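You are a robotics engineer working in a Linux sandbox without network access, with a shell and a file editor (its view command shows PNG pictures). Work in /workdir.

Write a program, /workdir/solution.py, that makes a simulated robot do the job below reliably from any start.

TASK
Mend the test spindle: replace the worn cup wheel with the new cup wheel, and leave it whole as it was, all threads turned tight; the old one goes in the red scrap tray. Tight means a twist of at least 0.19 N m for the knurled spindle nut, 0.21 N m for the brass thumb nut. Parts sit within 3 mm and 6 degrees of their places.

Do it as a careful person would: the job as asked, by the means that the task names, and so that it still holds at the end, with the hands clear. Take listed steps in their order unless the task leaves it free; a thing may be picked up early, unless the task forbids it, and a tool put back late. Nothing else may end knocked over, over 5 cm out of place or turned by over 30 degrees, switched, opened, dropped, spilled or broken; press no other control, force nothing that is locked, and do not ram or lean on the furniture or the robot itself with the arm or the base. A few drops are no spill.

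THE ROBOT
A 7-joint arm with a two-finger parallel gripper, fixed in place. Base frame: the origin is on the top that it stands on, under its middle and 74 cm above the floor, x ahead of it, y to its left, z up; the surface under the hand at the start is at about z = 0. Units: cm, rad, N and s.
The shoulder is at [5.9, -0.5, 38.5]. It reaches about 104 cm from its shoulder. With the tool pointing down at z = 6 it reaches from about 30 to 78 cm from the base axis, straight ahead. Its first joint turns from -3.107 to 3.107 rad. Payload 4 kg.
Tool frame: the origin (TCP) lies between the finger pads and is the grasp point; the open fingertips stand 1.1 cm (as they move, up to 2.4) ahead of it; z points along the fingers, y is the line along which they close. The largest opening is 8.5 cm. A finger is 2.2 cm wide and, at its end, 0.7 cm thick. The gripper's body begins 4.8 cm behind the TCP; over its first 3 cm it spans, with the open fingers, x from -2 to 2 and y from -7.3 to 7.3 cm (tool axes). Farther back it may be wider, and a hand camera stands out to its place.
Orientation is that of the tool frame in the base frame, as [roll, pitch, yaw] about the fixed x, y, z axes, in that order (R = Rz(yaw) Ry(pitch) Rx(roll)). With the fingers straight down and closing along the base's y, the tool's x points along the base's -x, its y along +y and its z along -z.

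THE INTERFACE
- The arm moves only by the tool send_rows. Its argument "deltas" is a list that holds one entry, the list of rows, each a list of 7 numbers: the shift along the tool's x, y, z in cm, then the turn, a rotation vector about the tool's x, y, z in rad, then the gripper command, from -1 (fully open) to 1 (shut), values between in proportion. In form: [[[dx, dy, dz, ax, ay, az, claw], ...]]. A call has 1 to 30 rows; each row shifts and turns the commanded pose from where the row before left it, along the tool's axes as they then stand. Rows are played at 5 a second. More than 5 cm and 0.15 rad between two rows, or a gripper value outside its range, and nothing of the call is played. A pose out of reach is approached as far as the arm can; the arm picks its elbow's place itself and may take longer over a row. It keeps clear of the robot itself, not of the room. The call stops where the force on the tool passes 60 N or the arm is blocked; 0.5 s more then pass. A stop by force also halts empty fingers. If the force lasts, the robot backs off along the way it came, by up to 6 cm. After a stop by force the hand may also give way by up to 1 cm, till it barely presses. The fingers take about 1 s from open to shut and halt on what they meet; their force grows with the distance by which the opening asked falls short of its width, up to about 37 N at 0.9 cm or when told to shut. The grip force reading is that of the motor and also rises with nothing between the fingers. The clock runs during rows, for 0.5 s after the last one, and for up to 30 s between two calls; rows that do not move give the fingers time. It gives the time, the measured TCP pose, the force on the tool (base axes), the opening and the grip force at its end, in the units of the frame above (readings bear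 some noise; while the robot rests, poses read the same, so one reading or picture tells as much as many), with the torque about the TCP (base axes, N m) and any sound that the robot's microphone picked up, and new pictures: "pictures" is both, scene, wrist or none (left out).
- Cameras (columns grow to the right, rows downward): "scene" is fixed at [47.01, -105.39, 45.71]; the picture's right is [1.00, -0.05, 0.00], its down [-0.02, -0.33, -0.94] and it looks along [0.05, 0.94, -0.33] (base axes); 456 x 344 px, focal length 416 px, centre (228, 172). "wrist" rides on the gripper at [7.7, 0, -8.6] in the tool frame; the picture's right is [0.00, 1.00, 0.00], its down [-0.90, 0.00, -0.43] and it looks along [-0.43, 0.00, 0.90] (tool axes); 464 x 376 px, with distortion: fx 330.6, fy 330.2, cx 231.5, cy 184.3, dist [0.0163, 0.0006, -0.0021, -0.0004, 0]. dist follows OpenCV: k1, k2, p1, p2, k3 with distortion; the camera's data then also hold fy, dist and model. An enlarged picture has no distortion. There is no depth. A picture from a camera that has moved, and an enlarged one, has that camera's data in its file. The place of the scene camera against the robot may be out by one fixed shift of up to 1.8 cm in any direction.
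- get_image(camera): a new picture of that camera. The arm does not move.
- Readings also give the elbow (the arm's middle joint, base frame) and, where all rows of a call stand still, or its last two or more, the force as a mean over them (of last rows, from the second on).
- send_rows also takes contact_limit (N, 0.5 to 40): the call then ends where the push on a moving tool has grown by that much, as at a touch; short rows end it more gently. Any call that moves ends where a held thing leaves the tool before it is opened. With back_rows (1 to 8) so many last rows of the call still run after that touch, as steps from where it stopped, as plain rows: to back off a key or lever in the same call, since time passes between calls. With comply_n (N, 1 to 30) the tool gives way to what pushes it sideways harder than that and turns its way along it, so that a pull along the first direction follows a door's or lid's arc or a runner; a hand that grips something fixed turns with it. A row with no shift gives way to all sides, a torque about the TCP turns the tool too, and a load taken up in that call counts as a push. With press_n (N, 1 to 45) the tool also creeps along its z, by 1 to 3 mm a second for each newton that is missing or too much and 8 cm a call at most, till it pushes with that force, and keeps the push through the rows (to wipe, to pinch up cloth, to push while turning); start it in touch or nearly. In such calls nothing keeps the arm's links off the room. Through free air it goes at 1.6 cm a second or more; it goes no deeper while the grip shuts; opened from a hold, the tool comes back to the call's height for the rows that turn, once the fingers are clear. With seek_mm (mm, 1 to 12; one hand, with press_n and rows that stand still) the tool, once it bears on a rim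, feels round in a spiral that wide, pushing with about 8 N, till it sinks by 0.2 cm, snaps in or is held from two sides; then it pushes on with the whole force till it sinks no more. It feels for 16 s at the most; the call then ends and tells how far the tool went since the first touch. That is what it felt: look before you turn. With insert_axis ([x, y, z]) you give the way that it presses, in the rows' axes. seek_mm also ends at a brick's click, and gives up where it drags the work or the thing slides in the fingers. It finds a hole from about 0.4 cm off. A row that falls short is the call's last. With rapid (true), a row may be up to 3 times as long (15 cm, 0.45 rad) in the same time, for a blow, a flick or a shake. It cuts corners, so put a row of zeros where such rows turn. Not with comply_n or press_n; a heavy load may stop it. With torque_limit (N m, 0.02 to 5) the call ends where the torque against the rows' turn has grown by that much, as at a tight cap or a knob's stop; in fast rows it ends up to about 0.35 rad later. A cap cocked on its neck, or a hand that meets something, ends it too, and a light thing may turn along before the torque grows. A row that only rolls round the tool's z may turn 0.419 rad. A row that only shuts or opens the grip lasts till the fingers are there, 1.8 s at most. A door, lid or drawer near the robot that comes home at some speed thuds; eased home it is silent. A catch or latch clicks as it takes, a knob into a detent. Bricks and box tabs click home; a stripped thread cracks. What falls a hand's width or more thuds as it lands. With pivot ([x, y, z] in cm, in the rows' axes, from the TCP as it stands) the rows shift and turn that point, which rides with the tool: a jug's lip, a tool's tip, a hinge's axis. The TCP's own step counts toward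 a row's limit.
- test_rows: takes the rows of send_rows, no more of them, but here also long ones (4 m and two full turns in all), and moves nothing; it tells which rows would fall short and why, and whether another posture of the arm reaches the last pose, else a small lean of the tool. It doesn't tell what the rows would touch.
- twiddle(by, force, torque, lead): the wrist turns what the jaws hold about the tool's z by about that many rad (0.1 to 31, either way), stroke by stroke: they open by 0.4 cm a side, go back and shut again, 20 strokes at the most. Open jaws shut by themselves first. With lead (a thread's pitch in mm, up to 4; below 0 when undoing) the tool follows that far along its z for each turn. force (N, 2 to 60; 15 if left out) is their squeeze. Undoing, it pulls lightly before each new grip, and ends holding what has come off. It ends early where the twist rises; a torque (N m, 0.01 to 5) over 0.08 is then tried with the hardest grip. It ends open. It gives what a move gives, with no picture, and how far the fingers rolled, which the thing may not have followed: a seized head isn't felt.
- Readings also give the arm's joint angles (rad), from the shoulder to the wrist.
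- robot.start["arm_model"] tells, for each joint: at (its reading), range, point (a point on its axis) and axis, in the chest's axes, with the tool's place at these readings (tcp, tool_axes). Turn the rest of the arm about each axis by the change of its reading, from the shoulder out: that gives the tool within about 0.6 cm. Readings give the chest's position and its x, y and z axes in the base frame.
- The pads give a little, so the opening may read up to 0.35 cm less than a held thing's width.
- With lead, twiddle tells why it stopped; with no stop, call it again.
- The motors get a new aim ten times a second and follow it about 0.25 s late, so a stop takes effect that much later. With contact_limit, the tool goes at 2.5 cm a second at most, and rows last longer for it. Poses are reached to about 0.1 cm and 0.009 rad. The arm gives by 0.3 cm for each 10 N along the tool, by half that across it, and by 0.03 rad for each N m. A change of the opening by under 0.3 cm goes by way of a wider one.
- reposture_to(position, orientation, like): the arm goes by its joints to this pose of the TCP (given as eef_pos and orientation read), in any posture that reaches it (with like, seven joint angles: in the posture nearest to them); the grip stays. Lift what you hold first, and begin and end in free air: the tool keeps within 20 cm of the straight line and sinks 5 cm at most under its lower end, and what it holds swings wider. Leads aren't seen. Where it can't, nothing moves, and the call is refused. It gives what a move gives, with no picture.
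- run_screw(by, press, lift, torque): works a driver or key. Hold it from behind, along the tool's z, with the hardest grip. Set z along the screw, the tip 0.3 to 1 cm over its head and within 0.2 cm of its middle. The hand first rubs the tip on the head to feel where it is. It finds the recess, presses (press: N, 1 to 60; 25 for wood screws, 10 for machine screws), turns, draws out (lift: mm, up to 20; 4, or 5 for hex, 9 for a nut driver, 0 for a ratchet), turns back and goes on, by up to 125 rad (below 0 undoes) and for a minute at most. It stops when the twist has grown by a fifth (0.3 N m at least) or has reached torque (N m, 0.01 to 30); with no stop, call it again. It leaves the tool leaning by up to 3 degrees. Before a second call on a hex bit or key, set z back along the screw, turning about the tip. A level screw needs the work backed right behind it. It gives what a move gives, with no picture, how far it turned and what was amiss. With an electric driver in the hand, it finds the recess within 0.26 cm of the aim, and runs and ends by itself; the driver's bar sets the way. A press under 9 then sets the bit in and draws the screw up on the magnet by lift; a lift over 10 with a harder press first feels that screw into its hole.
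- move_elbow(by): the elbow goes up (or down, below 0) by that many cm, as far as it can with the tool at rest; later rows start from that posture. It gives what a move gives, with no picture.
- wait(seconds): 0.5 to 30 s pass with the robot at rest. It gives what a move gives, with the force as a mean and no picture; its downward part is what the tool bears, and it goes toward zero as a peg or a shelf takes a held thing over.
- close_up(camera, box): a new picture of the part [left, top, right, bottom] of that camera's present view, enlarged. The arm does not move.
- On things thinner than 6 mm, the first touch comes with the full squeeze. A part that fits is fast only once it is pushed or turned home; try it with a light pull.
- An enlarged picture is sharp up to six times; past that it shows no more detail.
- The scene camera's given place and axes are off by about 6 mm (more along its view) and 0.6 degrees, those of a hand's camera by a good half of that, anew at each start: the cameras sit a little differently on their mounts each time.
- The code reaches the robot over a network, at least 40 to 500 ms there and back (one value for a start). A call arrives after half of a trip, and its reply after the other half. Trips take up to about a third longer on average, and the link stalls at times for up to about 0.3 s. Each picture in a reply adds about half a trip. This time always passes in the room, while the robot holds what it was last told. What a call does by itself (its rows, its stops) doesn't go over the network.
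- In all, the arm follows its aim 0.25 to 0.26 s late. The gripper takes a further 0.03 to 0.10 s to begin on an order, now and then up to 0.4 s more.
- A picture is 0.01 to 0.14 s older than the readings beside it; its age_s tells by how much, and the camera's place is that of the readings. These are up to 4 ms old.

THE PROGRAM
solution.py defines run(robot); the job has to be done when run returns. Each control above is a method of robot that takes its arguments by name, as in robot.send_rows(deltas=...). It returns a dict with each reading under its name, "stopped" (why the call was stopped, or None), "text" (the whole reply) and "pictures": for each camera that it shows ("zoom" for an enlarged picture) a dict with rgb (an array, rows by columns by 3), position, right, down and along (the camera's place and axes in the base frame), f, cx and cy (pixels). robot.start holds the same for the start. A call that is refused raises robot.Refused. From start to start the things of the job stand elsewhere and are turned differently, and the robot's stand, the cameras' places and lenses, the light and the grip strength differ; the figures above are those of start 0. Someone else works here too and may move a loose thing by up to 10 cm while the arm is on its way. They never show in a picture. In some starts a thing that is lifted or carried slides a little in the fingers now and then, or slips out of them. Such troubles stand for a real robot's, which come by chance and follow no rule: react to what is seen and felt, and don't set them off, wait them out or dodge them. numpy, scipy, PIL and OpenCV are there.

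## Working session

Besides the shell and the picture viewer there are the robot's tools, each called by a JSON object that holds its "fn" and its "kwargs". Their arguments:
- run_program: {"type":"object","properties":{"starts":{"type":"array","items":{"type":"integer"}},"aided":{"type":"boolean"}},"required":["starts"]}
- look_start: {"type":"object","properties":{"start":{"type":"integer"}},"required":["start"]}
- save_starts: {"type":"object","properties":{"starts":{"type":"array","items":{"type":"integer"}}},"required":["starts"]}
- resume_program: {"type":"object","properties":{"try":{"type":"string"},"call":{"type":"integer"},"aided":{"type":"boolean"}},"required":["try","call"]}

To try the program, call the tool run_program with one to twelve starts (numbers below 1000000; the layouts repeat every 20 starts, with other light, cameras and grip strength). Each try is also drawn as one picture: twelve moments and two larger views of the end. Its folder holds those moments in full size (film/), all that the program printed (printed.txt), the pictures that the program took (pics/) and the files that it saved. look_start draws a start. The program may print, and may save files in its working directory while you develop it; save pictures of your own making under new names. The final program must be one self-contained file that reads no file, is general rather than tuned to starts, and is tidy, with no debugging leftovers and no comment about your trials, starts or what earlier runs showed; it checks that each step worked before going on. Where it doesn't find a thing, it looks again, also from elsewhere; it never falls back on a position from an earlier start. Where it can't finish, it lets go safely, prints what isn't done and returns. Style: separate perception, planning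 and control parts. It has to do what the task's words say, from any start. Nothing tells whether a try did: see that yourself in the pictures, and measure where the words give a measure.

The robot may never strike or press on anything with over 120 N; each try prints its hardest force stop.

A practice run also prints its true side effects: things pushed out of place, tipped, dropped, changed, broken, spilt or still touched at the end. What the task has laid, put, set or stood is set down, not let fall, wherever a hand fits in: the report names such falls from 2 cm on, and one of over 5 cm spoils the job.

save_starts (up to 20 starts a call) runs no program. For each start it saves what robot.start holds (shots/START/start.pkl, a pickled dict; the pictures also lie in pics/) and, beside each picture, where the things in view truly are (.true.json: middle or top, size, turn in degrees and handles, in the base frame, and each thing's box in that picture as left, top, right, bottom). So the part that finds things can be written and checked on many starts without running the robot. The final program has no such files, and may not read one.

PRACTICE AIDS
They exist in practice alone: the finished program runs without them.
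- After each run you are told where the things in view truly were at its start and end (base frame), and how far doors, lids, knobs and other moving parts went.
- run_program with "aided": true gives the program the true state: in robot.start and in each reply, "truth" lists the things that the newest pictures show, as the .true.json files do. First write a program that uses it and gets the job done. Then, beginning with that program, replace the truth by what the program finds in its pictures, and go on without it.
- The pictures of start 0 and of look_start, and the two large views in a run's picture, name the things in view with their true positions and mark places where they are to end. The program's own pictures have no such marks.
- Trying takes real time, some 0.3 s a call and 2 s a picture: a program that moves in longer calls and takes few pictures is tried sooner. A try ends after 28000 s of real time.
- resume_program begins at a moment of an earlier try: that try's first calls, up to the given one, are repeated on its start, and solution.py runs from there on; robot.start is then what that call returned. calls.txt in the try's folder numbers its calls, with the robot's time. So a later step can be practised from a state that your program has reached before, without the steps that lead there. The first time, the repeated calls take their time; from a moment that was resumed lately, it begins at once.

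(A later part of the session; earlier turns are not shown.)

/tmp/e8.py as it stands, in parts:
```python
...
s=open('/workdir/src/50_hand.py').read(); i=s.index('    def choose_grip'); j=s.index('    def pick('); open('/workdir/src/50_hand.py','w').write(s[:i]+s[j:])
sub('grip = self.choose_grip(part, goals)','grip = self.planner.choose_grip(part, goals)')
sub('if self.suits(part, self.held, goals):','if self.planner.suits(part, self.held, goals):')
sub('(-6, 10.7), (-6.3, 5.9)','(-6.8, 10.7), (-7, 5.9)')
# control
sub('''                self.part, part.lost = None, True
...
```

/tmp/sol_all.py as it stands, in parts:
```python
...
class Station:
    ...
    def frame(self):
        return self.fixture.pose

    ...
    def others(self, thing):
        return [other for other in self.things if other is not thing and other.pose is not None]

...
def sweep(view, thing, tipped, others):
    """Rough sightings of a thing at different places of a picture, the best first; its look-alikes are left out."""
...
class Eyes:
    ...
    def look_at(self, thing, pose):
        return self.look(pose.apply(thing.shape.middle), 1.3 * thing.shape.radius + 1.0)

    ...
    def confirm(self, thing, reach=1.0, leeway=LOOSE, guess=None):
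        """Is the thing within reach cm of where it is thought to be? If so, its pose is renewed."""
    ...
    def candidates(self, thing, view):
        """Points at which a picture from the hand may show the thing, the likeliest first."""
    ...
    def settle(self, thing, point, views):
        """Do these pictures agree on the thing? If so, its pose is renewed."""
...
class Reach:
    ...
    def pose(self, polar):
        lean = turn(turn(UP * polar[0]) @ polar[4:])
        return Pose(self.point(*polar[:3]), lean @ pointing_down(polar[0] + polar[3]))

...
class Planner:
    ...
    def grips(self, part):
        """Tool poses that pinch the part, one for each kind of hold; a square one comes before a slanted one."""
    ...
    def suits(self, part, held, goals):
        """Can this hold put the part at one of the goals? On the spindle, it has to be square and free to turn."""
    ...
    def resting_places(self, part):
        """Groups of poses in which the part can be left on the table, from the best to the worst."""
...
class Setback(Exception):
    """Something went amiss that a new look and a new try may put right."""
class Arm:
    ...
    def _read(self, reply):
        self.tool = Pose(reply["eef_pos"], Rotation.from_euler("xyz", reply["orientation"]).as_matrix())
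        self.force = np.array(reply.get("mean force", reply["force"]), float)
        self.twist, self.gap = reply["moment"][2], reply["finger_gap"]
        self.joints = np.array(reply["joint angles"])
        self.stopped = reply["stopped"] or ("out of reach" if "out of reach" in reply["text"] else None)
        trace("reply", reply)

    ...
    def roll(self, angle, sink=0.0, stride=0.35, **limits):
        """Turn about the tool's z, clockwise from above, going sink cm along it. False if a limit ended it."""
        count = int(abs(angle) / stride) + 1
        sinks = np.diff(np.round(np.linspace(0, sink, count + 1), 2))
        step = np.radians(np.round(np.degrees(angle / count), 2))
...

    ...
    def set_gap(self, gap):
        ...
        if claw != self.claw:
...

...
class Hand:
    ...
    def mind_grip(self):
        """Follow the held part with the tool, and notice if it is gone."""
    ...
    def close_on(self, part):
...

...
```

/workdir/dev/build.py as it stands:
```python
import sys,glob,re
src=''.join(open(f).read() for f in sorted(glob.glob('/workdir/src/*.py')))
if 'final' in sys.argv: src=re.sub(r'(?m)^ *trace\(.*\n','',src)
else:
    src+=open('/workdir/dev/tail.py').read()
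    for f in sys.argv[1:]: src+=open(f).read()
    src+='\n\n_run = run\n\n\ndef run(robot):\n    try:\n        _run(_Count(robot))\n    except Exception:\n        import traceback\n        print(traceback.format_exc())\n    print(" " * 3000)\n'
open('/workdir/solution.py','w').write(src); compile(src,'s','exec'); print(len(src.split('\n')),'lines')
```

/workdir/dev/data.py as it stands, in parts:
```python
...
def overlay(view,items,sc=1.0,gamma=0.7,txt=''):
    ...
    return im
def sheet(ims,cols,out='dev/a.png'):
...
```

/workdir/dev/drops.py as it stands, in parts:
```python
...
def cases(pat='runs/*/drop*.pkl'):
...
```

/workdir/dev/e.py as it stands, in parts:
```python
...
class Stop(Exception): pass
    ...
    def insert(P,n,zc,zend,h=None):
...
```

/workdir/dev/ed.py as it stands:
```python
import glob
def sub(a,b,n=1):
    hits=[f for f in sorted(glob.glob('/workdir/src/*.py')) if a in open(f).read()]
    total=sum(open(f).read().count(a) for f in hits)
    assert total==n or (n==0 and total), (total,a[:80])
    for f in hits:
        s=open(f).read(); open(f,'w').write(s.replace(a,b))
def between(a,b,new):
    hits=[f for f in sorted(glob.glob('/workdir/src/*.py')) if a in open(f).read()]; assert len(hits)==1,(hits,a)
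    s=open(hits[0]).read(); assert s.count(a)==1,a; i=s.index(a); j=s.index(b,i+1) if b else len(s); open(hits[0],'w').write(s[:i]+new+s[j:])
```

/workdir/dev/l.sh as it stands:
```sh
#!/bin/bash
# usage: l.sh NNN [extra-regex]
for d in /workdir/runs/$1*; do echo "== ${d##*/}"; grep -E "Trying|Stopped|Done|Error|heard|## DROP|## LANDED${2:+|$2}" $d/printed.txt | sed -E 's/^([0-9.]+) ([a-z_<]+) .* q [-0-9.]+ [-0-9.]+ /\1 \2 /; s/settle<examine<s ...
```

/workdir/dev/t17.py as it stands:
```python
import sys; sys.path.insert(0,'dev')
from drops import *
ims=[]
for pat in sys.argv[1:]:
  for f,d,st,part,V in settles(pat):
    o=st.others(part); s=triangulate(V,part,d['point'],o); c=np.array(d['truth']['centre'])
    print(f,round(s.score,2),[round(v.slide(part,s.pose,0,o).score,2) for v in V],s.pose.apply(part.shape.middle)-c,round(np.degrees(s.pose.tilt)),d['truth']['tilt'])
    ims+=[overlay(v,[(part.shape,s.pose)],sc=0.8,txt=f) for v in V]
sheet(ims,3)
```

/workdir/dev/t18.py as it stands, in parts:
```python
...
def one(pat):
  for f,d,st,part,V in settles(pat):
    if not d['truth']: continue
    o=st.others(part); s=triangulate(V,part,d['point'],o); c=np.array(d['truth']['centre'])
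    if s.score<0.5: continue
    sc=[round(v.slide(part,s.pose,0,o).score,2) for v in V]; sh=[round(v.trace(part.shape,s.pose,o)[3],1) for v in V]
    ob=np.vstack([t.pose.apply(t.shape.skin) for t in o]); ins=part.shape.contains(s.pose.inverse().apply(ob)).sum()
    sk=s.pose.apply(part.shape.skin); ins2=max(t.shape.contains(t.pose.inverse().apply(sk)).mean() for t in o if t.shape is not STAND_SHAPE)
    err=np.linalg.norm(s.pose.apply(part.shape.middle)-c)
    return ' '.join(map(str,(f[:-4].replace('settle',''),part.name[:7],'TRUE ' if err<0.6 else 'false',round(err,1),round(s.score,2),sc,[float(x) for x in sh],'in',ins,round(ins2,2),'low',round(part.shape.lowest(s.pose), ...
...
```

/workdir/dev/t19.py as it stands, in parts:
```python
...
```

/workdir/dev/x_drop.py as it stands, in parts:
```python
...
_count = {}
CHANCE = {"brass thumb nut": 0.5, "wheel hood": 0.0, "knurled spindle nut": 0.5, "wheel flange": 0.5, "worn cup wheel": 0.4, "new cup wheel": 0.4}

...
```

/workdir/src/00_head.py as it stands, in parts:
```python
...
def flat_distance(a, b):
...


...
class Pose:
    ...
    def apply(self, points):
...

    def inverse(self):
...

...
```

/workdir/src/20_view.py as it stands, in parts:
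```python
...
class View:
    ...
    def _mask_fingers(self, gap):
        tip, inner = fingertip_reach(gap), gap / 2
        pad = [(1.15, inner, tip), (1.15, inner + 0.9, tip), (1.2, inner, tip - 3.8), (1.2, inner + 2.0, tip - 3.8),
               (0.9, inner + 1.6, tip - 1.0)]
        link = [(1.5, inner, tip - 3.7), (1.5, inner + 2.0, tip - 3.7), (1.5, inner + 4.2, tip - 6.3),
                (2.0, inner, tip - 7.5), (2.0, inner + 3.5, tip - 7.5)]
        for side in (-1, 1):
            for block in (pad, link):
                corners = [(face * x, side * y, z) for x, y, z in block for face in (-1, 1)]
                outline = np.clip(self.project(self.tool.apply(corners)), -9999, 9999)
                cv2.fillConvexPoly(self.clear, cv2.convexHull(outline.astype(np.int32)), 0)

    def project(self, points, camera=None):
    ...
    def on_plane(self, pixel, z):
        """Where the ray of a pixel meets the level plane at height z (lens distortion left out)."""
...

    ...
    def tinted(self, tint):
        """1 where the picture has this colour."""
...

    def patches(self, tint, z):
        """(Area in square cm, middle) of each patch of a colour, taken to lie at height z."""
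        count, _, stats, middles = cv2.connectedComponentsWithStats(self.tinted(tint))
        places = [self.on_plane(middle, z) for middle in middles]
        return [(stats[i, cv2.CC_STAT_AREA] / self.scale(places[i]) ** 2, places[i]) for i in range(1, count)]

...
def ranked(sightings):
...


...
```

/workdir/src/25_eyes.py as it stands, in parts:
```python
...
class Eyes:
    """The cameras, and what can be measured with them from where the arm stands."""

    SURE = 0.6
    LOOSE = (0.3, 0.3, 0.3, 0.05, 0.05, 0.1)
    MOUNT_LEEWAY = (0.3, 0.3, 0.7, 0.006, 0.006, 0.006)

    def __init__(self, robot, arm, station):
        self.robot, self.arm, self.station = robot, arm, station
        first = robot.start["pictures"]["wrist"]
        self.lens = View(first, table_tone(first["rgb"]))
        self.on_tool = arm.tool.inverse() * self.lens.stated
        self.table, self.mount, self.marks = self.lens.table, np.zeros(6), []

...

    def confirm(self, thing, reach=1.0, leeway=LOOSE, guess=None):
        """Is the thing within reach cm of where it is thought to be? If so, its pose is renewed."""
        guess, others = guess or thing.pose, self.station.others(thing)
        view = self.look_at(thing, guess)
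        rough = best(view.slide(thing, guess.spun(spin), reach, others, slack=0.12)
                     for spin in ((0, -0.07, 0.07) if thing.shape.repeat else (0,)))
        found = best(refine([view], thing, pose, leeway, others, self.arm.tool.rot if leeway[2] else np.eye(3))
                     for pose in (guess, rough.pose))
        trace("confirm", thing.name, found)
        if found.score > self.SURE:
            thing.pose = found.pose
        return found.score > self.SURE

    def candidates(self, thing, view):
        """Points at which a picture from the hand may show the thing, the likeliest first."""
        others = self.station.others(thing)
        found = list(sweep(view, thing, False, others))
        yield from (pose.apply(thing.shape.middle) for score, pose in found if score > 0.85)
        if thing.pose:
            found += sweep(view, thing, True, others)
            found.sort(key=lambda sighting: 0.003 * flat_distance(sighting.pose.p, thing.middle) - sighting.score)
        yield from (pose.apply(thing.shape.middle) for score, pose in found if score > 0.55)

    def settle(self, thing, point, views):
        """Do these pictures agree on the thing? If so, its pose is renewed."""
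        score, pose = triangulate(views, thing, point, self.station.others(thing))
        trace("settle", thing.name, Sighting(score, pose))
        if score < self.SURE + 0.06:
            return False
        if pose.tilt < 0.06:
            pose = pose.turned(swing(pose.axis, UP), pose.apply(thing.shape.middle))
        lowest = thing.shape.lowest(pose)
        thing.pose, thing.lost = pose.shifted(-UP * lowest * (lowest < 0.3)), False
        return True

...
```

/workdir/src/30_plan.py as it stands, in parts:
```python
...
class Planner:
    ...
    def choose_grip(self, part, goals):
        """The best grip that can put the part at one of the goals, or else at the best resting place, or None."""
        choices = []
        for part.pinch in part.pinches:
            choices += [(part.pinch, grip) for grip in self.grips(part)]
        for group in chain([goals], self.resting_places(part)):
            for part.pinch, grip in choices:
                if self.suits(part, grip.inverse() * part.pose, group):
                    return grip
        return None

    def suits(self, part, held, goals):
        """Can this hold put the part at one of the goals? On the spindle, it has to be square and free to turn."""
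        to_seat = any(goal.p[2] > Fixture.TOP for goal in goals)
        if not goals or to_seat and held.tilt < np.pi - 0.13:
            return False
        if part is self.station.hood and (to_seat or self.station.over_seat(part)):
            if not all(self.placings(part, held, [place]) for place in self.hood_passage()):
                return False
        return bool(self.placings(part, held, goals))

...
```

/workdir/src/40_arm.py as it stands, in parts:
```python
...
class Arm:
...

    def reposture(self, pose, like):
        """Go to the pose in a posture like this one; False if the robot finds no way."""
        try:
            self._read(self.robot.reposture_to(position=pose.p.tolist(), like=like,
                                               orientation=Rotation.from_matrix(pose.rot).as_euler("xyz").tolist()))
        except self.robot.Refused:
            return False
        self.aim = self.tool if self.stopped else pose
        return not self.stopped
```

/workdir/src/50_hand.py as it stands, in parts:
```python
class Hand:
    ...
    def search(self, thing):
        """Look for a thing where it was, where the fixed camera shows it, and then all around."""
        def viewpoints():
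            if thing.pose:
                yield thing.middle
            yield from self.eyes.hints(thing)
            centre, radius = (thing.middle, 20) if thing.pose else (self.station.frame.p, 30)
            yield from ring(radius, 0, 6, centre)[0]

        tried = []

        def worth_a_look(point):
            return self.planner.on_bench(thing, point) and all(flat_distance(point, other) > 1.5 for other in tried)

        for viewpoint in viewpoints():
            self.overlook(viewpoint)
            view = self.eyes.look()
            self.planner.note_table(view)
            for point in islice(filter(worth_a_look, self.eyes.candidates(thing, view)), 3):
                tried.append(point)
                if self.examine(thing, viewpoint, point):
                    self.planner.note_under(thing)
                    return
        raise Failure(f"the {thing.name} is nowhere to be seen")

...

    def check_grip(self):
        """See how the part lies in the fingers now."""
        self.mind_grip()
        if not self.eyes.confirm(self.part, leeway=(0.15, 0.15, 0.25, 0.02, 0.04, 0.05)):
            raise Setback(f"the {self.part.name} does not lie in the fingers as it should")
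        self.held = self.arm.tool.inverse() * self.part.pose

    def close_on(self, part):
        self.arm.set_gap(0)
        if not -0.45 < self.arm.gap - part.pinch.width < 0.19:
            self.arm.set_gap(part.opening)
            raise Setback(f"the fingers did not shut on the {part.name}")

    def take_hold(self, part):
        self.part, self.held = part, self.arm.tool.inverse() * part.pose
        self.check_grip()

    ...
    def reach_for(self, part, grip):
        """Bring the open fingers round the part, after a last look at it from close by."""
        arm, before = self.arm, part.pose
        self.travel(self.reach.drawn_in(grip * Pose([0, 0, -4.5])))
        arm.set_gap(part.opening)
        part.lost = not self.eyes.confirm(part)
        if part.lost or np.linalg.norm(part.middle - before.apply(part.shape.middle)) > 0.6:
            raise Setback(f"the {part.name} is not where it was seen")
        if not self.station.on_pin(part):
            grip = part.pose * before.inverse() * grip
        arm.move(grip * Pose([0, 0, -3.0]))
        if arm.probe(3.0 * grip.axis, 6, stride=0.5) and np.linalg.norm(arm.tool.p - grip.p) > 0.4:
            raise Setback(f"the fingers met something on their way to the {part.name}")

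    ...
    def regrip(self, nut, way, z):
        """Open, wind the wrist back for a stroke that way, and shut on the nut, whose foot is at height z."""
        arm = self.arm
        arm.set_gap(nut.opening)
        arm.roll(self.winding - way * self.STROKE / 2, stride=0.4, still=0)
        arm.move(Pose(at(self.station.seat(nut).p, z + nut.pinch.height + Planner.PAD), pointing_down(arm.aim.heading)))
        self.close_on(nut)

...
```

```bash
cd /workdir && sed -e "s/s=triangulate(V,part/V=V[:1]; s=triangulate(V,part/; s/if s.score<0.5: continue/if not s.pose: continue/; s/err=np.linalg.norm(s.pose.apply(part.shape.middle)-c)/err=np.linalg.norm(V[0].project(d['point'])-V[0].project(c))\/V[0].scale(c)\/3/" dev/t18.py > /tmp/t18b.py; OMP_NUM_THREADS=1 python /tmp/t18b.py '02[0-2]*/settle*.pkl' > /tmp/t18b.txt; for k in TRUE false; do echo -n "$k: "; grep $k /tmp/t18b.txt | sed -E 's/.*(TRUE|false) +[0-9.]+ ([0-9.]+).*/\2/' | sort -n | tr '\n' ' '; echo; done
cat > /tmp/t.py <<'E'
import sys; sys.path.insert(0,'dev')
from drops import *
ims=[]
for a in ['021_start2_6','022_start9_7','022_start9_3','021_start2_12']:
  for f,d,st,part,(v,*_) in cases(f'dev/over/{a}.pkl'):
    o=st.others(part); F=ranked(list(sweep(v,part,False,o))+list(sweep(v,part,True,o)))[:6]
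    print(a,[(round(s.score,2),st.frame.inverse().apply(s.pose.apply(part.shape.middle)).round().tolist()) for s in F])
    ims.append(overlay(v,[(part.shape,s.pose) for s in F],sc=1.2,txt=a))
sheet(ims,2)
E
python /tmp/t.py
```

```text
TRUE: 0.66 0.68 0.74 0.78 0.81 0.81 0.85 0.9 0.9 0.91 0.91 0.92 0.92 0.93 0.93 0.94 0.95 0.95 0.95 0.96 0.96 0.96 0.96 0.96 0.96 0.96 0.96 0.97 0.97 0.97 0.97 0.97 0.97 0.97 0.97 0.98 0.98 0.98 0.98 0.98 0.98 0.98 0.98 0.98 0.98 0.99 
false: 0.0 0.14 0.14 0.2 0.28 0.4 0.41 0.42 0.46 0.48 0.49 0.51 0.51 0.51 0.52 0.53 0.55 0.55 0.57 0.57 0.59 0.6 0.62 0.64 0.64 0.67 0.67 0.68 0.71 0.72 0.73 0.74 0.74 0.75 0.75 0.89 0.95 
021_start2_6 [(0.76, [41.0, 29.0, 2.0]), (0.72, [-3.0, 29.0, 2.0]), (0.7, [4.0, -8.0, 2.0]), (0.66, [-2.0, -0.0, 13.0]), (0.64, [39.0, 29.0, 2.0]), (0.64, [0.0, -8.0, 13.0])]
022_start9_7 [(0.95, [48.0, -11.0, 2.0]), (0.68, [-0.0, 0.0, 13.0]), (0.67, [1.0, -2.0, 13.0]), (0.66, [37.0, -24.0, 2.0]), (0.62, [39.0, -21.0, 2.0]), (0.62, [-1.0, -7.0, 13.0])]
022_start9_3 [(0.86, [44.0, -11.0, 2.0]), (0.84, [26.0, -41.0, 2.0]), (0.79, [46.0, -11.0, 2.0]), (0.73, [-1.0, -1.0, 12.0]), (0.72, [36.0, -8.0, 7.0]), (0.72, [1.0, -11.0, 1.0])]
021_start2_12 [(0.72, [4.0, -8.0, 2.0]), (0.68, [-10.0, 1.0, 7.0]), (0.6, [0.0, 1.0, 13.0]), (0.58, [12.0, 4.0, 2.0]), (0.57, [2.0, -1.0, 13.0]), (0.57, [-26.0, -2.0, 7.0])]
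```

View /workdir/dev/a.png

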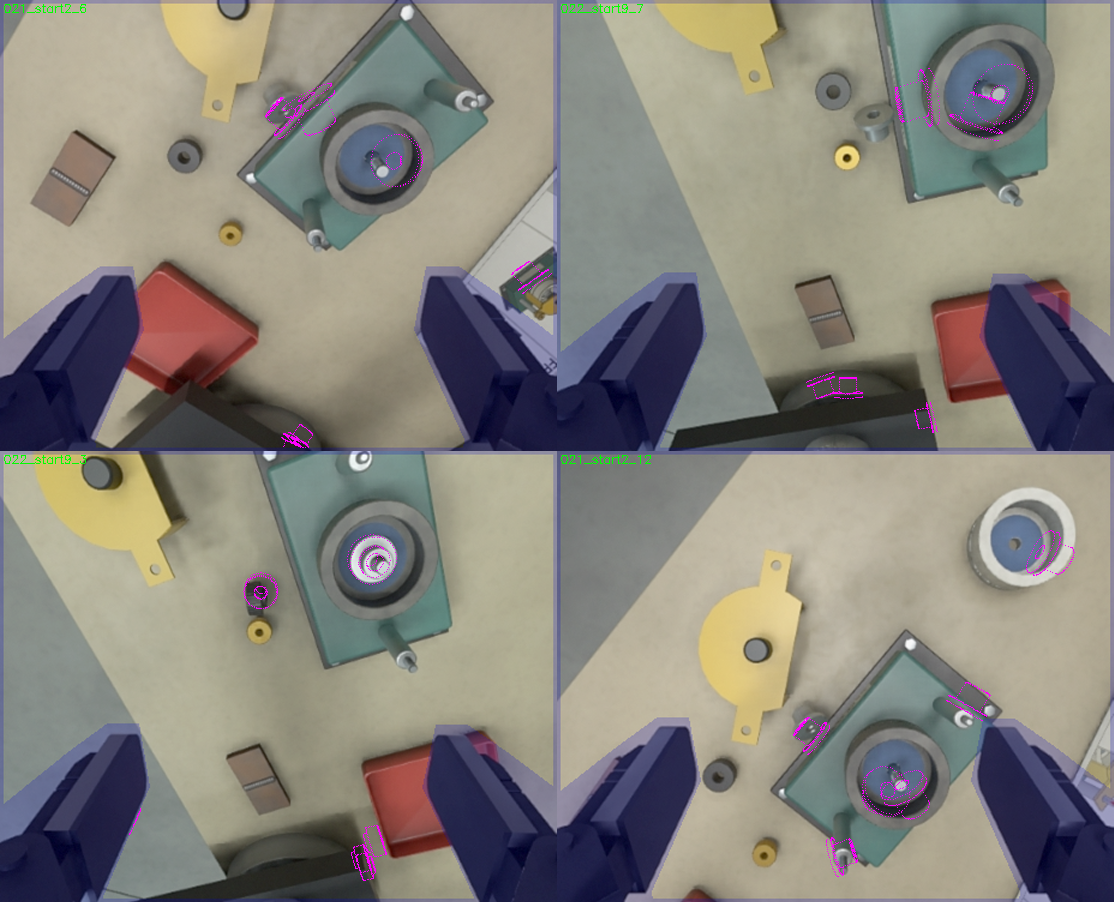

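```bash
cd /workdir && cat > /tmp/e.py <<'E'
import sys; sys.path.insert(0,'/workdir/dev')
from ed import *
sub('''                outline = np.clip(self.project(self.tool.apply(corners)), -9999, 9999)
                cv2.fillConvexPoly(self.clear, cv2.convexHull(outline.astype(np.int32)), 0)
''','''                self._blank(self.clear, self.tool.apply(corners))

    def _blank(self, mask, points):
        cv2.fillConvexPoly(mask, cv2.convexHull(np.int32(np.clip(self.project(points), -9999, 9999))), 0)
''')
between('''    def patches(self, tint, z):''','''        places = [self.on_plane(middle, z)''','''    def patches(self, tint, z, known=()):
        """(Area in square cm, middle) of each patch of a colour beside the known things, taken to lie at height z."""
        mask = self.tinted(tint).copy()
        for thing in known:
            self._blank(mask, thing.pose.apply(thing.shape.skin))
        if known:
            mask = cv2.morphologyEx(mask, cv2.MORPH_OPEN, np.ones((5, 5), np.uint8))
        count, _, stats, middles = cv2.connectedComponentsWithStats(mask)
''')
between('''        others = self.station.others(thing)
        found = list(sweep(view, thing, False, others))''','''    def settle(''','''        shape, others = thing.shape, self.station.others(thing)
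        found = list(sweep(view, thing, False, others))
        yield from (pose.apply(shape.middle) for score, pose in found if score > 0.85)
        if thing.pose:
            strays = [middle for area, middle in view.patches(thing.tint, shape.height / 2, others)
                      if 0.5 < area / shape.radius ** 2 < 6]
            yield from sorted(strays, key=partial(flat_distance, thing.middle))[:2]
            found += sweep(view, thing, True, others)
            found.sort(key=lambda sighting: 0.005 * flat_distance(sighting.pose.p, thing.middle) - sighting.score)
        yield from (pose.apply(shape.middle) for score, pose in found if score > 0.55)

''')
sub("self.eyes.candidates(thing, view)), 3)","self.eyes.candidates(thing, view)), 4)")
E
python /tmp/e.py && time OMP_NUM_THREADS=1 python dev/t19.py
```

```text
63 cases; first: 59
ver/021_start14_3 new cup  tilt 90 local [-39.   7.   5.] from last 31 px [315. 281.] rank 2 22s
ver/021_start2_24 wheel fl tilt 131 local [  3. -10.   2.] from last 1 px [69. 17.] rank 3 6s
ver/022_start9_3 knurled  tilt 90 local [  1. -12.   2.] from last 5 px [213. 122.] rank 2 6s
016_start4/drop3 knurled  tilt 90 local [  7. -14.   2.] from last 7 px [195.  53.] rank 2 5s
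real	0m42.729s
user	1m20.168s
sys	0m0.915s
```

```bash
cd /workdir && cat > /tmp/e.py <<'E'
import sys; sys.path.insert(0,'/workdir/dev')
from ed import *
between('''    def check_grip(self):''','''    def close_on(''','''    def see_grip(self):
        """See how the part lies in the fingers now; False if the picture does not tell."""
        self.mind_grip()
        seen = self.eyes.confirm(self.part, leeway=(0.15, 0.15, 0.25, 0.02, 0.04, 0.05))
        self.held = self.arm.tool.inverse() * self.part.pose
        return seen

    def check_grip(self):
        if not self.see_grip():
            raise Setback(f"the {self.part.name} does not lie in the fingers as it should")

''')
sub('''self.arm.tool.inverse() * part.pose
        self.check_grip()''','''self.arm.tool.inverse() * part.pose
        self.see_grip()''')
between('''    def confirm(self, thing, reach''','''        view = self.look_at(thing, guess)''','''    def confirm(self, thing, reach=1.0, leeway=(0.3, 0.3, 0.3, 0.05, 0.05, 0.1)):
        """Is the thing within reach cm of where it is thought to be? If so, its pose is renewed."""
        guess, others, leeway = thing.pose, self.station.others(thing), np.minimum(leeway, thing.leeway)
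''')
sub("    LOOSE = (0.3, 0.3, 0.3, 0.05, 0.05, 0.1)\n","")
sub('''    def reposture(self, pose, like):''','''    def raise_elbow(self):
        """Bring the elbow back up if it has drifted far to one side."""
        if abs(self.joints[2]) > 1.25:
            with suppress(self.robot.Refused):
                self._read(self.robot.move_elbow(by=30))

    def reposture(self, pose, like):''')
sub('''        arm.set_gap(nut.opening)
        arm.roll(self.winding - way''','''        arm.set_gap(nut.opening)
        arm.raise_elbow()
        arm.roll(self.winding - way''')
sub('''        arm, before = self.arm, part.pose
''','''        arm, before = self.arm, part.pose
        arm.raise_elbow()
''')
between('''        choices = []
        for part.pinch in''','''    def suits(''','''        choices = []
        for pinch in part.pinches:
            part.pinch = pinch
            choices += [(pinch, grip) for grip in self.grips(part)]
        for group in chain([goals], self.resting_places(part)):
            for pinch, grip in choices:
                part.pinch = pinch
                if self.suits(part, grip.inverse() * part.pose, group):
                    return grip
        return None

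''')
E
python /tmp/e.py && grep -n "guess=" src/*; sed -i 's/"wheel hood": 0.0/"wheel hood": 0.25/' dev/x_drop.py && python dev/build.py dev/x_drop.py
```

```text
1799 lines
```

{"fn": "run_program", "kwargs": {"starts": [1,5,9,16,19,4,10,13], "aided": true}}

```text
start 1: the program ran to its end; ended at 1124 s after 471 calls; force stops 0; side effects: ts hood on the floor; picture: runs/023_start1/film.png
truly, at the start (base frame, cm): new cup wheel middle [73.6, -25.6, 2.0], turned 79.0 degrees; wheel flange middle [48.0, -23.1, 8.5], turned 180.0 degrees; wheel hood middle [48.0, -24.6, 10.5], turned 180.0 degrees; knurled spindle nut middle [48.0, -23.1, 10.9], turned 180.0 degrees; brass thumb nut middle [39.8, -23.1, 13.9], turned 180.0 degrees; worn cup wheel middle [48.0, -23.1, 8.0], turned 180.0 degrees; scrap top [12.0, -24.6, 0.4], turned 180.0 degrees
truly, at the end (base frame, cm): new cup wheel middle [48.1, -23.2, 8.0], turned -176.0 degrees; wheel flange middle [48.0, -23.0, 8.5], turned 56.0 degrees; knurled spindle nut middle [48.0, -23.1, 10.9], turned 126.0 degrees; brass thumb nut middle [43.0, -9.8, 0.9], turned -153.0 degrees; worn cup wheel middle [11.8, -24.9, 2.4], turned 102.0 degrees; scrap top [12.0, -24.6, 0.4], turned 180.0 degrees; spindle leaflet middle [53.9, -50.1, 13.3], turned 178.0 degrees

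start 5: the program ran to its end; ended at 662 s after 176 calls; force stops 0; side effects: none; picture: runs/023_start5/film.png
truly, at the start (base frame, cm): new cup wheel middle [73.4, -34.2, 2.0], turned 53.0 degrees; wheel hood middle [53.0, -24.6, 10.5], turned 180.0 degrees; brass thumb nut middle [44.8, -23.1, 13.9], turned 180.0 degrees; worn cup wheel middle [53.0, -23.1, 8.0], turned 180.0 degrees; scrap top [17.0, -24.6, 0.4], turned 180.0 degrees; spindle leaflet middle [42.9, -58.1, 13.3], turned 172.0 degrees; red scrap tray middle [17.0, -24.6, 1.5], turned 180.0 degrees
truly, at the end (base frame, cm): new cup wheel middle [73.4, -34.2, 2.0], turned 53.0 degrees; wheel flange middle [53.0, -23.1, 8.5], turned 180.0 degrees; wheel hood middle [51.6, -11.7, 6.9], turned 2.0 degrees; knurled spindle nut middle [53.0, -23.1, 10.9], turned 180.0 degrees; brass thumb nut middle [34.4, -25.6, 0.9], turned -57.0 degrees; worn cup wheel middle [53.0, -23.1, 8.0], turned 180.0 degrees; scrap top [17.0, -24.6, 0.4], turned 180.0 degrees

start 9: the program ran to its end; ended at 561 s after 155 calls; force stops 0; side effects: none; picture: runs/023_start9/film.png
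truly, at the start (base frame, cm): new cup wheel middle [71.3, -18.1, 2.0], turned -100.0 degrees; wheel flange middle [48.0, -23.1, 8.5], turned 180.0 degrees; wheel hood middle [48.0, -24.6, 10.5], turned 180.0 degrees; knurled spindle nut middle [48.0, -23.1, 10.9], turned 180.0 degrees; brass thumb nut middle [39.8, -23.1, 13.9], turned 180.0 degrees; worn cup wheel middle [48.0, -23.1, 8.0], turned 180.0 degrees; scrap top [12.0, -24.6, 0.4], turned 180.0 degrees; welded test plate middle [22.0, -2.1, 0.7], turned -176.0 degrees
truly, at the end (base frame, cm): new cup wheel middle [71.3, -18.1, 2.0], turned -100.0 degrees; wheel flange middle [48.0, -23.1, 8.5], turned 180.0 degrees; wheel hood middle [48.2, -1.4, 4.3], turned -2.0 degrees; knurled spindle nut middle [48.0, -23.1, 10.9], turned 180.0 degrees; brass thumb nut middle [42.9, -9.9, 0.9], turned -154.0 degrees; worn cup wheel middle [48.0, -23.1, 8.0], turned 180.0 degrees; scrap top [12.0, -24.6, 0.4], turned 180.0 degrees

start 16: the program ran to its end; ended at 1311 s after 578 calls; force stops 0; side effects: none; picture: runs/023_start16/film.png
truly, at the start (base frame, cm): new cup wheel middle [71.8, -34.5, 2.0], turned -171.0 degrees; wheel hood middle [48.0, -24.6, 10.5], turned -180.0 degrees; brass thumb nut middle [39.8, -23.1, 13.9], turned 180.0 degrees; worn cup wheel middle [48.0, -23.1, 8.0], turned 180.0 degrees; scrap top [12.0, -24.6, 0.4], turned 180.0 degrees; spindle leaflet middle [41.9, -48.2, 13.3], turned 170.0 degrees
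truly, at the end (base frame, cm): new cup wheel middle [47.9, -23.1, 8.0], turned -111.0 degrees; wheel hood middle [48.1, -24.6, 10.5], turned -180.0 degrees; brass thumb nut middle [39.8, -23.1, 13.9], turned 15.0 degrees; worn cup wheel middle [12.0, -24.8, 2.4], turned 65.0 degrees; spindle leaflet middle [41.9, -48.2, 13.3], turned 170.0 degrees

start 19: the program ran to its end; ended at 623 s after 296 calls; force stops 0; side effects: ts thumb on the floor; picture: runs/023_start19/film.png
truly, at the start (base frame, cm): new cup wheel middle [73.5, -25.9, 2.0], turned -94.0 degrees; wheel hood middle [48.0, -24.6, 10.5], turned 180.0 degrees; knurled spindle nut middle [48.0, -23.1, 10.9], turned 180.0 degrees; brass thumb nut middle [39.8, -23.1, 13.9], turned 180.0 degrees; worn cup wheel middle [48.0, -23.1, 8.0], turned 180.0 degrees; scrap top [12.0, -24.6, 0.4], turned 180.0 degrees; spindle leaflet middle [56.1, -52.7, 13.3], turned 168.0 degrees
truly, at the end (base frame, cm): new cup wheel middle [73.5, -25.9, 2.0], turned -94.0 degrees; wheel hood middle [48.0, -24.5, 10.4], turned 180.0 degrees; knurled spindle nut middle [48.0, -23.1, 10.9], turned 180.0 degrees; worn cup wheel middle [48.0, -23.1, 8.0], turned 180.0 degrees; scrap top [12.0, -24.6, 0.4], turned 180.0 degrees; red scrap tray middle [12.0, -24.6, 1.5], turned 180.0 degrees; welded test plate middle [22.0, -2.1, 0.7], turned -176.0 degrees; spindle leaflet middle [56.1, -52.7, 13.3], turned 168.0 degrees

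start 4: the program ran to its end; ended at 410 s after 174 calls; force stops 0; side effects: none; picture: runs/023_start4/film.png
truly, at the start (base frame, cm): new cup wheel middle [72.8, 22.0, 2.0], turned -125.0 degrees; wheel flange middle [48.0, 26.9, 8.5], turned 180.0 degrees; wheel hood middle [48.0, 25.4, 10.5], turned 180.0 degrees; knurled spindle nut middle [48.0, 26.9, 10.9], turned 180.0 degrees; brass thumb nut middle [39.8, 26.9, 13.9], turned 180.0 degrees; worn cup wheel middle [48.0, 26.9, 8.0], turned 180.0 degrees; scrap top [12.0, 25.4, 0.4], turned 180.0 degrees; welded test plate middle [22.0, 47.9, 0.7], turned -176.0 degrees; red scrap tray middle [12.0, 25.4, 1.5], turned 180.0 degrees
truly, at the end (base frame, cm): new cup wheel middle [72.8, 22.0, 2.0], turned -125.0 degrees; wheel flange middle [48.0, 26.9, 8.5], turned 180.0 degrees; wheel hood middle [51.7, 57.2, 5.2], turned -20.0 degrees; knurled spindle nut middle [48.0, 26.9, 10.9], turned 180.0 degrees; brass thumb nut middle [29.5, 30.0, 0.9], turned 37.0 degrees; worn cup wheel middle [48.0, 26.9, 8.0], turned 180.0 degrees; scrap top [12.0, 25.4, 0.4], turned 180.0 degrees; spindle leaflet middle [53.0, -1.9, 13.3], turned -178.0 degrees

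start 10: the program ran to its end; ended at 887 s after 384 calls; force stops 0; side effects: none; picture: runs/023_start10/film.png
truly, at the start (base frame, cm): new cup wheel middle [78.1, -25.3, 2.0], turned 6.0 degrees; wheel flange middle [53.0, -23.1, 8.5], turned 180.0 degrees; wheel hood middle [53.0, -24.6, 10.5], turned 180.0 degrees; knurled spindle nut middle [53.0, -23.1, 10.9], turned 180.0 degrees; brass thumb nut middle [44.8, -23.1, 13.9], turned 180.0 degrees; worn cup wheel middle [53.0, -23.1, 8.0], turned 180.0 degrees; scrap top [17.0, -24.6, 0.4], turned 180.0 degrees
truly, at the end (base frame, cm): new cup wheel middle [53.0, -23.1, 8.0], turned -162.0 degrees; wheel flange middle [53.0, -23.2, 8.5], turned -89.0 degrees; wheel hood middle [65.1, 2.0, 5.2], turned 39.0 degrees; knurled spindle nut middle [53.4, -20.8, 9.1], turned -20.0 degrees; brass thumb nut middle [34.6, -25.6, 0.9], turned 42.0 degrees; worn cup wheel middle [16.8, -24.9, 2.4], turned 45.0 degrees

start 13: the program ran to its end; ended at 352 s after 162 calls; force stops 0; side effects: ts hood on the floor; picture: runs/023_start13/film.png
truly, at the start (base frame, cm): new cup wheel middle [86.4, -18.1, 2.0], turned -45.0 degrees; wheel flange middle [48.0, -23.1, 8.5], turned 180.0 degrees; wheel hood middle [48.0, -24.6, 10.5], turned 180.0 degrees; knurled spindle nut middle [48.0, -23.1, 10.9], turned 180.0 degrees; brass thumb nut middle [39.8, -23.1, 13.9], turned 180.0 degrees; worn cup wheel middle [48.0, -23.1, 8.0], turned 180.0 degrees; scrap top [12.0, -24.6, 0.4], turned 180.0 degrees; spindle leaflet middle [39.3, -49.2, 13.3], turned -180.0 degrees
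truly, at the end (base frame, cm): new cup wheel middle [86.4, -18.1, 2.0], turned -45.0 degrees; wheel flange middle [48.0, -23.1, 8.5], turned -178.0 degrees; wheel hood middle [66.1, -12.4, -69.4], turned -176.0 degrees; knurled spindle nut middle [48.0, -23.1, 10.9], turned 180.0 degrees; brass thumb nut middle [42.9, -10.1, 0.9], turned 177.0 degrees; worn cup wheel middle [48.0, -23.1, 8.0], turned -178.0 degrees; scrap top [12.0, -24.6, 0.4], turned 180.0 degrees
```

```bash
cd /workdir; bash dev/l.sh 023 | awk '/LANDED unseen|NO, off/{n++; if(n>3) next} /DROP|==/{n=0} {print}'
```

```text
== 023_start1
## DROP knurled spindle nut local [ -1.9 -11.1 5. ] call 174
Trying again: the knurled spindle nut slipped out of the fingers.
## LANDED 3 knurled spindle nut [ -1.8 -11. 1.1] tilt 0 err [-0.1 -0.1 -0. ] 0
## DROP wheel flange local [-0.5 -6.1 12.8] call 212
Trying again: the wheel flange slipped out of the fingers.
## LANDED 4 wheel flange [-1.2 -9.9 1.3] tilt 180 err [-0.1 -0.1 0. ] 178
## LANDED 5 wheel flange [ 1.7 -20.4 1.6] tilt 111 err [-0.1 -0.1 0.1] 111
## DROP worn cup wheel local [15.5 6.5 15.1] call 262
Trying again: the worn cup wheel slipped out of the fingers.
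## LANDED 6 worn cup wheel [15.8 11.1 2. ] tilt 0 err [-0.1 -0.1 0. ] 0
## LANDED 7 wheel flange [ 2. -21.5 1.3] tilt 0 err [-0.1 -0.1 0. ] 0
Trying again: the knurled spindle nut is not where it was seen.
1079.4 set_gap<_drop_carry<steer<slip_on heard: thud, thud
## DROP wheel hood local [ 0. -4.5 10.6] call 452
Trying again: the wheel hood slipped out of the fingers.
Stopped: the wheel hood is nowhere to be seen.
== 023_start10
204.5 set_gap<_drop_carry<travel<set_down heard: thud
## DROP brass thumb nut local [15.5 2. 11.7] call 92
Trying again: the brass thumb nut slipped out of the fingers.
## LANDED 3 brass thumb nut [15.7 2.2 0.9] tilt 0 err [-0.2 -0. 0. ] 0
## DROP wheel flange local [ 3. -5.7 12.8] call 218
Trying again: the wheel flange slipped out of the fingers.
## LANDED 4 wheel flange [ 7.7 -9.5 1.6] tilt 111 err [-0.1 0. 0.1] 111
Trying again: the fingers met something on their way to the wheel flange.
## LANDED 5 wheel flange [ 9.4 -13.9 1.3] tilt 0 err [-0.1 -0. 0. ] 0
Trying again: the new cup wheel is not where it was seen.
## LANDED 6 new cup wheel [-20.2 4.4 2. ] tilt 0 err [-0.1 -0. -0. ] 0
## DROP new cup wheel local [-11.4 3.1 16.3] call 307
Trying again: the new cup wheel slipped out of the fingers.
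## LANDED 7 new cup wheel [-21.1 -14.7 2. ] tilt 0 err [-0.1 0. 0. ] 0
## DROP knurled spindle nut local [-0.2 -2.2 13.3] call 371
Trying again: the knurled spindle nut slipped out of the fingers.
## LANDED 8 knurled spindle nut [-0.4 -2.3 9.1] tilt 82 err [-0.1 0. -0.1] 85
Stopped: the fingers cannot get at the knurled spindle nut.
== 023_start13
191.2 set_gap<_drop_carry<travel<set_down heard: thud
## DROP brass thumb nut local [ 7.1 -2.8 16.2] call 92
Trying again: the brass thumb nut slipped out of the fingers.
## LANDED 3 brass thumb nut [ 7.1 -2.8 5.9] tilt 0 err [-0. -0.1 0.2] 14
Trying again: the wheel hood is not where it was seen.
## LANDED 4 wheel hood [-0.5 3.2 10.3] tilt 1 err [-0.3 1.5 -0. ] 0
313.8 set_gap<_drop_carry<travel<set_down heard: thud, thud
## DROP wheel hood local [-5.6 -3.8 16.4] call 143
Trying again: the wheel hood slipped out of the fingers.
Stopped: the wheel hood is nowhere to be seen.
== 023_start16
205.1 set_gap<_drop_carry<travel<set_down heard: thud
## DROP brass thumb nut local [ 7. -3.2 16.3] call 91
Trying again: the brass thumb nut slipped out of the fingers.
## LANDED 3 brass thumb nut [ 7. -3.2 5.9] tilt 0 err [-0.2 -0.2 0.2] 13
Trying again: the wheel hood is not where it was seen.
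482.6 set_gap<_drop_carry<travel<set_down heard: thud
## DROP knurled spindle nut local [-1.5 -9.6 11.1] call 205
Trying again: the knurled spindle nut slipped out of the fingers.
## LANDED 4 knurled spindle nut [-1.5 -9.5 1.1] tilt 0 err [-0.1 0. -0. ] 0
## DROP worn cup wheel local [18.1 7. 11.2] call 261
Trying again: the worn cup wheel slipped out of the fingers.
## LANDED 5 worn cup wheel [19.5 0.4 2. ] tilt 0 err [ 0. -0. 0.] 0
## DROP new cup wheel local [-20.2 9.9 4.1] call 305
Trying again: the new cup wheel slipped out of the fingers.
## LANDED 6 new cup wheel [-19.7 9.3 2. ] tilt 0 err [-0.1 -0. 0. ] 0
## DROP wheel flange local [-0.3 -3.5 13.2] call 349
Trying again: the wheel flange slipped out of the fingers.
## LANDED 7 wheel flange [-0.3 -4. 11.3] tilt 0 err [-0. 0. 0.] 0
Done
== 023_start19
200.5 set_gap<_drop_carry<travel<set_down heard: thud, thud, thud
## DROP brass thumb nut local [ 5.8 -7.4 12.3] call 91
202.1 set_gap<mind_grip<_drop_carry<travel heard: thud, thud
Trying again: the brass thumb nut slipped out of the fingers.
## LANDED 3 brass thumb nut [ 46.2 -86.1 -72.6] tilt 90 NO, off 83
## LANDED 4 brass thumb nut [ 46.2 -86.1 -72.6] tilt 90 NO, off 96
## LANDED 5 brass thumb nut [ 46.2 -86.1 -72.6] tilt 90 NO, off 94
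Stopped: the brass thumb nut is nowhere to be seen.
== 023_start4
## DROP brass thumb nut local [15.5 -2.6 6.9] call 99
Trying again: the brass thumb nut slipped out of the fingers.
## LANDED 3 brass thumb nut [15.5 -2.6 0.9] tilt 0 err [ 0. -0. 0.5] 0
## DROP wheel hood local [-0.1 -2. 10.7] call 141
Trying again: the wheel hood slipped out of the fingers.
## LANDED 4 wheel hood [ -3.7 -30.3 5.2] tilt 128 NO, off 1
## LANDED 5 wheel hood [ -3.7 -30.3 5.2] tilt 128 NO, off 2
Stopped: the wheel hood is nowhere to be seen.
== 023_start5
## DROP wheel hood local [ 0. -12.2 6. ] call 115
Trying again: the wheel hood slipped out of the fingers.
## LANDED 3 wheel hood [ 1.4 -11.4 6.9] tilt 41 NO, off 1
## LANDED 4 wheel hood [ 1.4 -11.4 6.9] tilt 41 NO, off 4
## LANDED 5 wheel hood [ 1.4 -11.4 6.9] tilt 41 NO, off 2
Stopped: the wheel hood is nowhere to be seen.
== 023_start9
## DROP wheel hood local [-0. -9.1 5.9] call 115
Trying again: the wheel hood slipped out of the fingers.
## LANDED 3 wheel hood [ -0.3 -21.7 4.3] tilt 153 NO, off 1
## LANDED 4 wheel hood [ -0.3 -21.7 4.3] tilt 153 NO, off 2
## LANDED 5 wheel hood [ -0.3 -21.7 4.3] tilt 153 NO, off 3
Stopped: the wheel hood is nowhere to be seen.
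```

```bash
cd /workdir && for d in runs/0{09,1?,2?}_*; do awk -v d=${d##*/} '/## DROP/{e=1} /slipped out/{ if(!e) print d, $0; e=0 }' $d/printed.txt; done | sed 's/Trying again: the //; s/ slipped.*//' | awk '{$1=$1; printf "%s; ", $0}'; echo; ls -d runs/0{09,1?,2?}_* | wc -l; python dev/t17.py 023_start5/settle3.pkl 023_start4/settle4.pkl 023_start9/settle3.pkl
```

```text
014_start25 new cup wheel; 014_start25 wheel hood; 014_start27 wheel hood; 014_start29 new cup wheel; 014_start30 new cup wheel; 014_start32 knurled spindle nut; 016_start5 brass thumb nut; 016_start5 brass thumb nut; 021_start12 wheel flange; 
77
023_start5/settle3.pkl 0.37 [0.34, 0.46, 0.3] [ 0.037 -0.579 -0.05 ] 85 41
023_start4/settle4.pkl 0.32 [0.35, 0.18, 0.43] [ 0.145 -0.48   1.249] 101 128
023_start9/settle3.pkl 0.35 [0.37, 0.32, 0.37] [-1.049 -0.196  3.406] 70 153
```

View /workdir/dev/a.png

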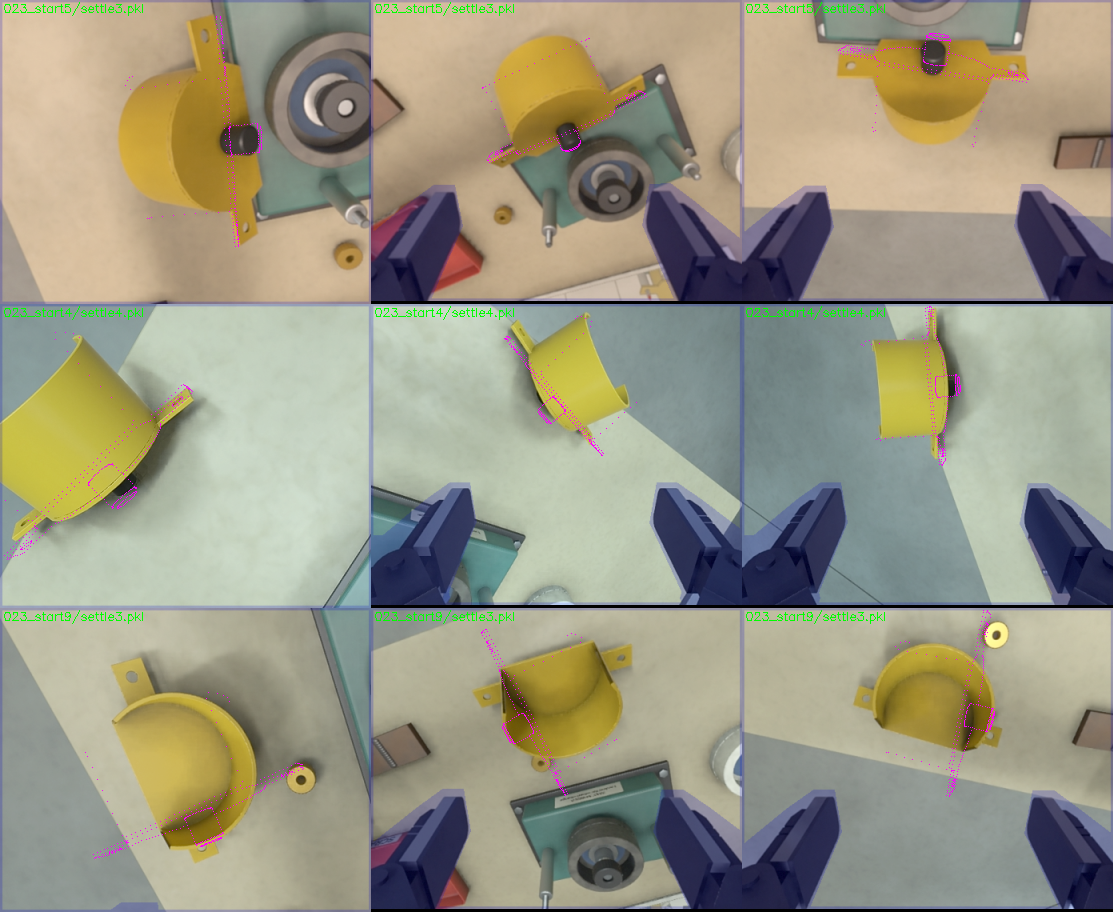

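```bash
cd /workdir && for s in 25 27; do n=$(grep -n "hood slipped" runs/014_start$s/printed.txt | head -1 | cut -d: -f1); sed -n "$((n-7)),$((n+1))p" runs/014_start$s/printed.txt | sed -E 's/ +/ /g' | cut -c1-230; echo; done
```

```text
 # confirm confirm<reach_for<pick<fit wheel hood 0.94 [57.59 -4.01 0.03] tilt 0.1 head 180.0
812.8 move<reach_for<pick [57.47, -4.0, 13.52] [3.137, 0.002, -1.569] F [0.18, 0.05, -0.32] M -0.01 gap 3.93 q 0.353 -1.19
814.8 probe<reach_for<pick [57.43, -4.05, 10.45] [3.137, 0.002, -1.569] F [0.6, -0.4, -0.8] M -0.02 gap 3.93 q 0.332 -1.173
816.6 set_gap<close_on<pick<fit [57.43, -4.04, 10.52] [3.138, 0.004, -1.569] F [0.21, -0.05, 0.8] M 0.01 gap 2.42 q 0.332 -1.173
 # confirm confirm<check_grip<take_hold<pick<fit wheel hood 0.87 [57.43 -4.07 0.08] tilt 0.2 head -179.8
818.8 probe<pick<fit [57.47, -4.04, 11.4] [3.137, 0.004, -1.569] F [0.1, -0.5, -2.8] M 0.02 gap 2.42 q 0.339 -1.176
821.2 move<travel<slip_on [57.24, -3.85, 26.7] [-3.138, -0.005, -1.571] F [0.8, -0.6, 1.5] M 0.0 gap 0.0 q 0.431 -1.267 stopped in row 8: the held thing left the tool; the commanded pose is now the measured one
Trying again: the wheel hood slipped out of the fingers.
823.2 back_off<free_hand [57.24, -3.83, 31.67] [-3.138, -0.005, -1.571] F [-0.08, 0.13, 0.53] M 0.01 gap 0.0 q 0.449 -1.292

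 # confirm confirm<reach_for<pick<take_off wheel hood 0.9 [48. 27.24 5.34] tilt 2.6 head -179.8
201.6 move<reach_for<pick [48.02, 26.89, 18.94] [-3.142, 0.002, 1.574] F [0.09, 0.35, -0.23] M 0.01 gap 3.91 q -0.602 0.578
203.5 probe<reach_for<pick [47.93, 26.98, 15.72] [-3.142, 0.002, 1.576] F [-0.2, 0.3, 0.0] M -0.06 gap 3.91 q -0.569 0.548
204.9 set_gap<close_on<pick<take_off [47.92, 26.94, 15.73] [-3.142, 0.002, 1.574] F [0.91, -0.47, 0.26] M -0.09 gap 2.4 q -0.567 0.548
 # confirm confirm<check_grip<take_hold<pick<take_off wheel hood 0.81 [47.92 27.36 5.4 ] tilt 3.4 head -179.7
207.2 probe<pick<take_off [47.99, 26.9, 18.16] [-3.142, 0.0, 1.576] F [-0.1, 0.2, -3.1] M -0.01 gap 2.4 q -0.592 0.572
211.2 move<travel<set_down [48.03, 46.14, 26.78] [-3.14, 0.061, 1.576] F [0.02, 0.57, 0.01] M 0.0 gap 0.0 q -0.55 0.501 heard: thud, thud, thud stopped in row 15: the held thing left the tool; the commanded pose is now the measure
Trying again: the wheel hood slipped out of the fingers.
213.0 back_off<free_hand [48.03, 46.52, 31.67] [-3.14, 0.061, 1.576] F [0.03, -0.21, 0.67] M 0.02 gap 0.0 q -0.546 0.536
```

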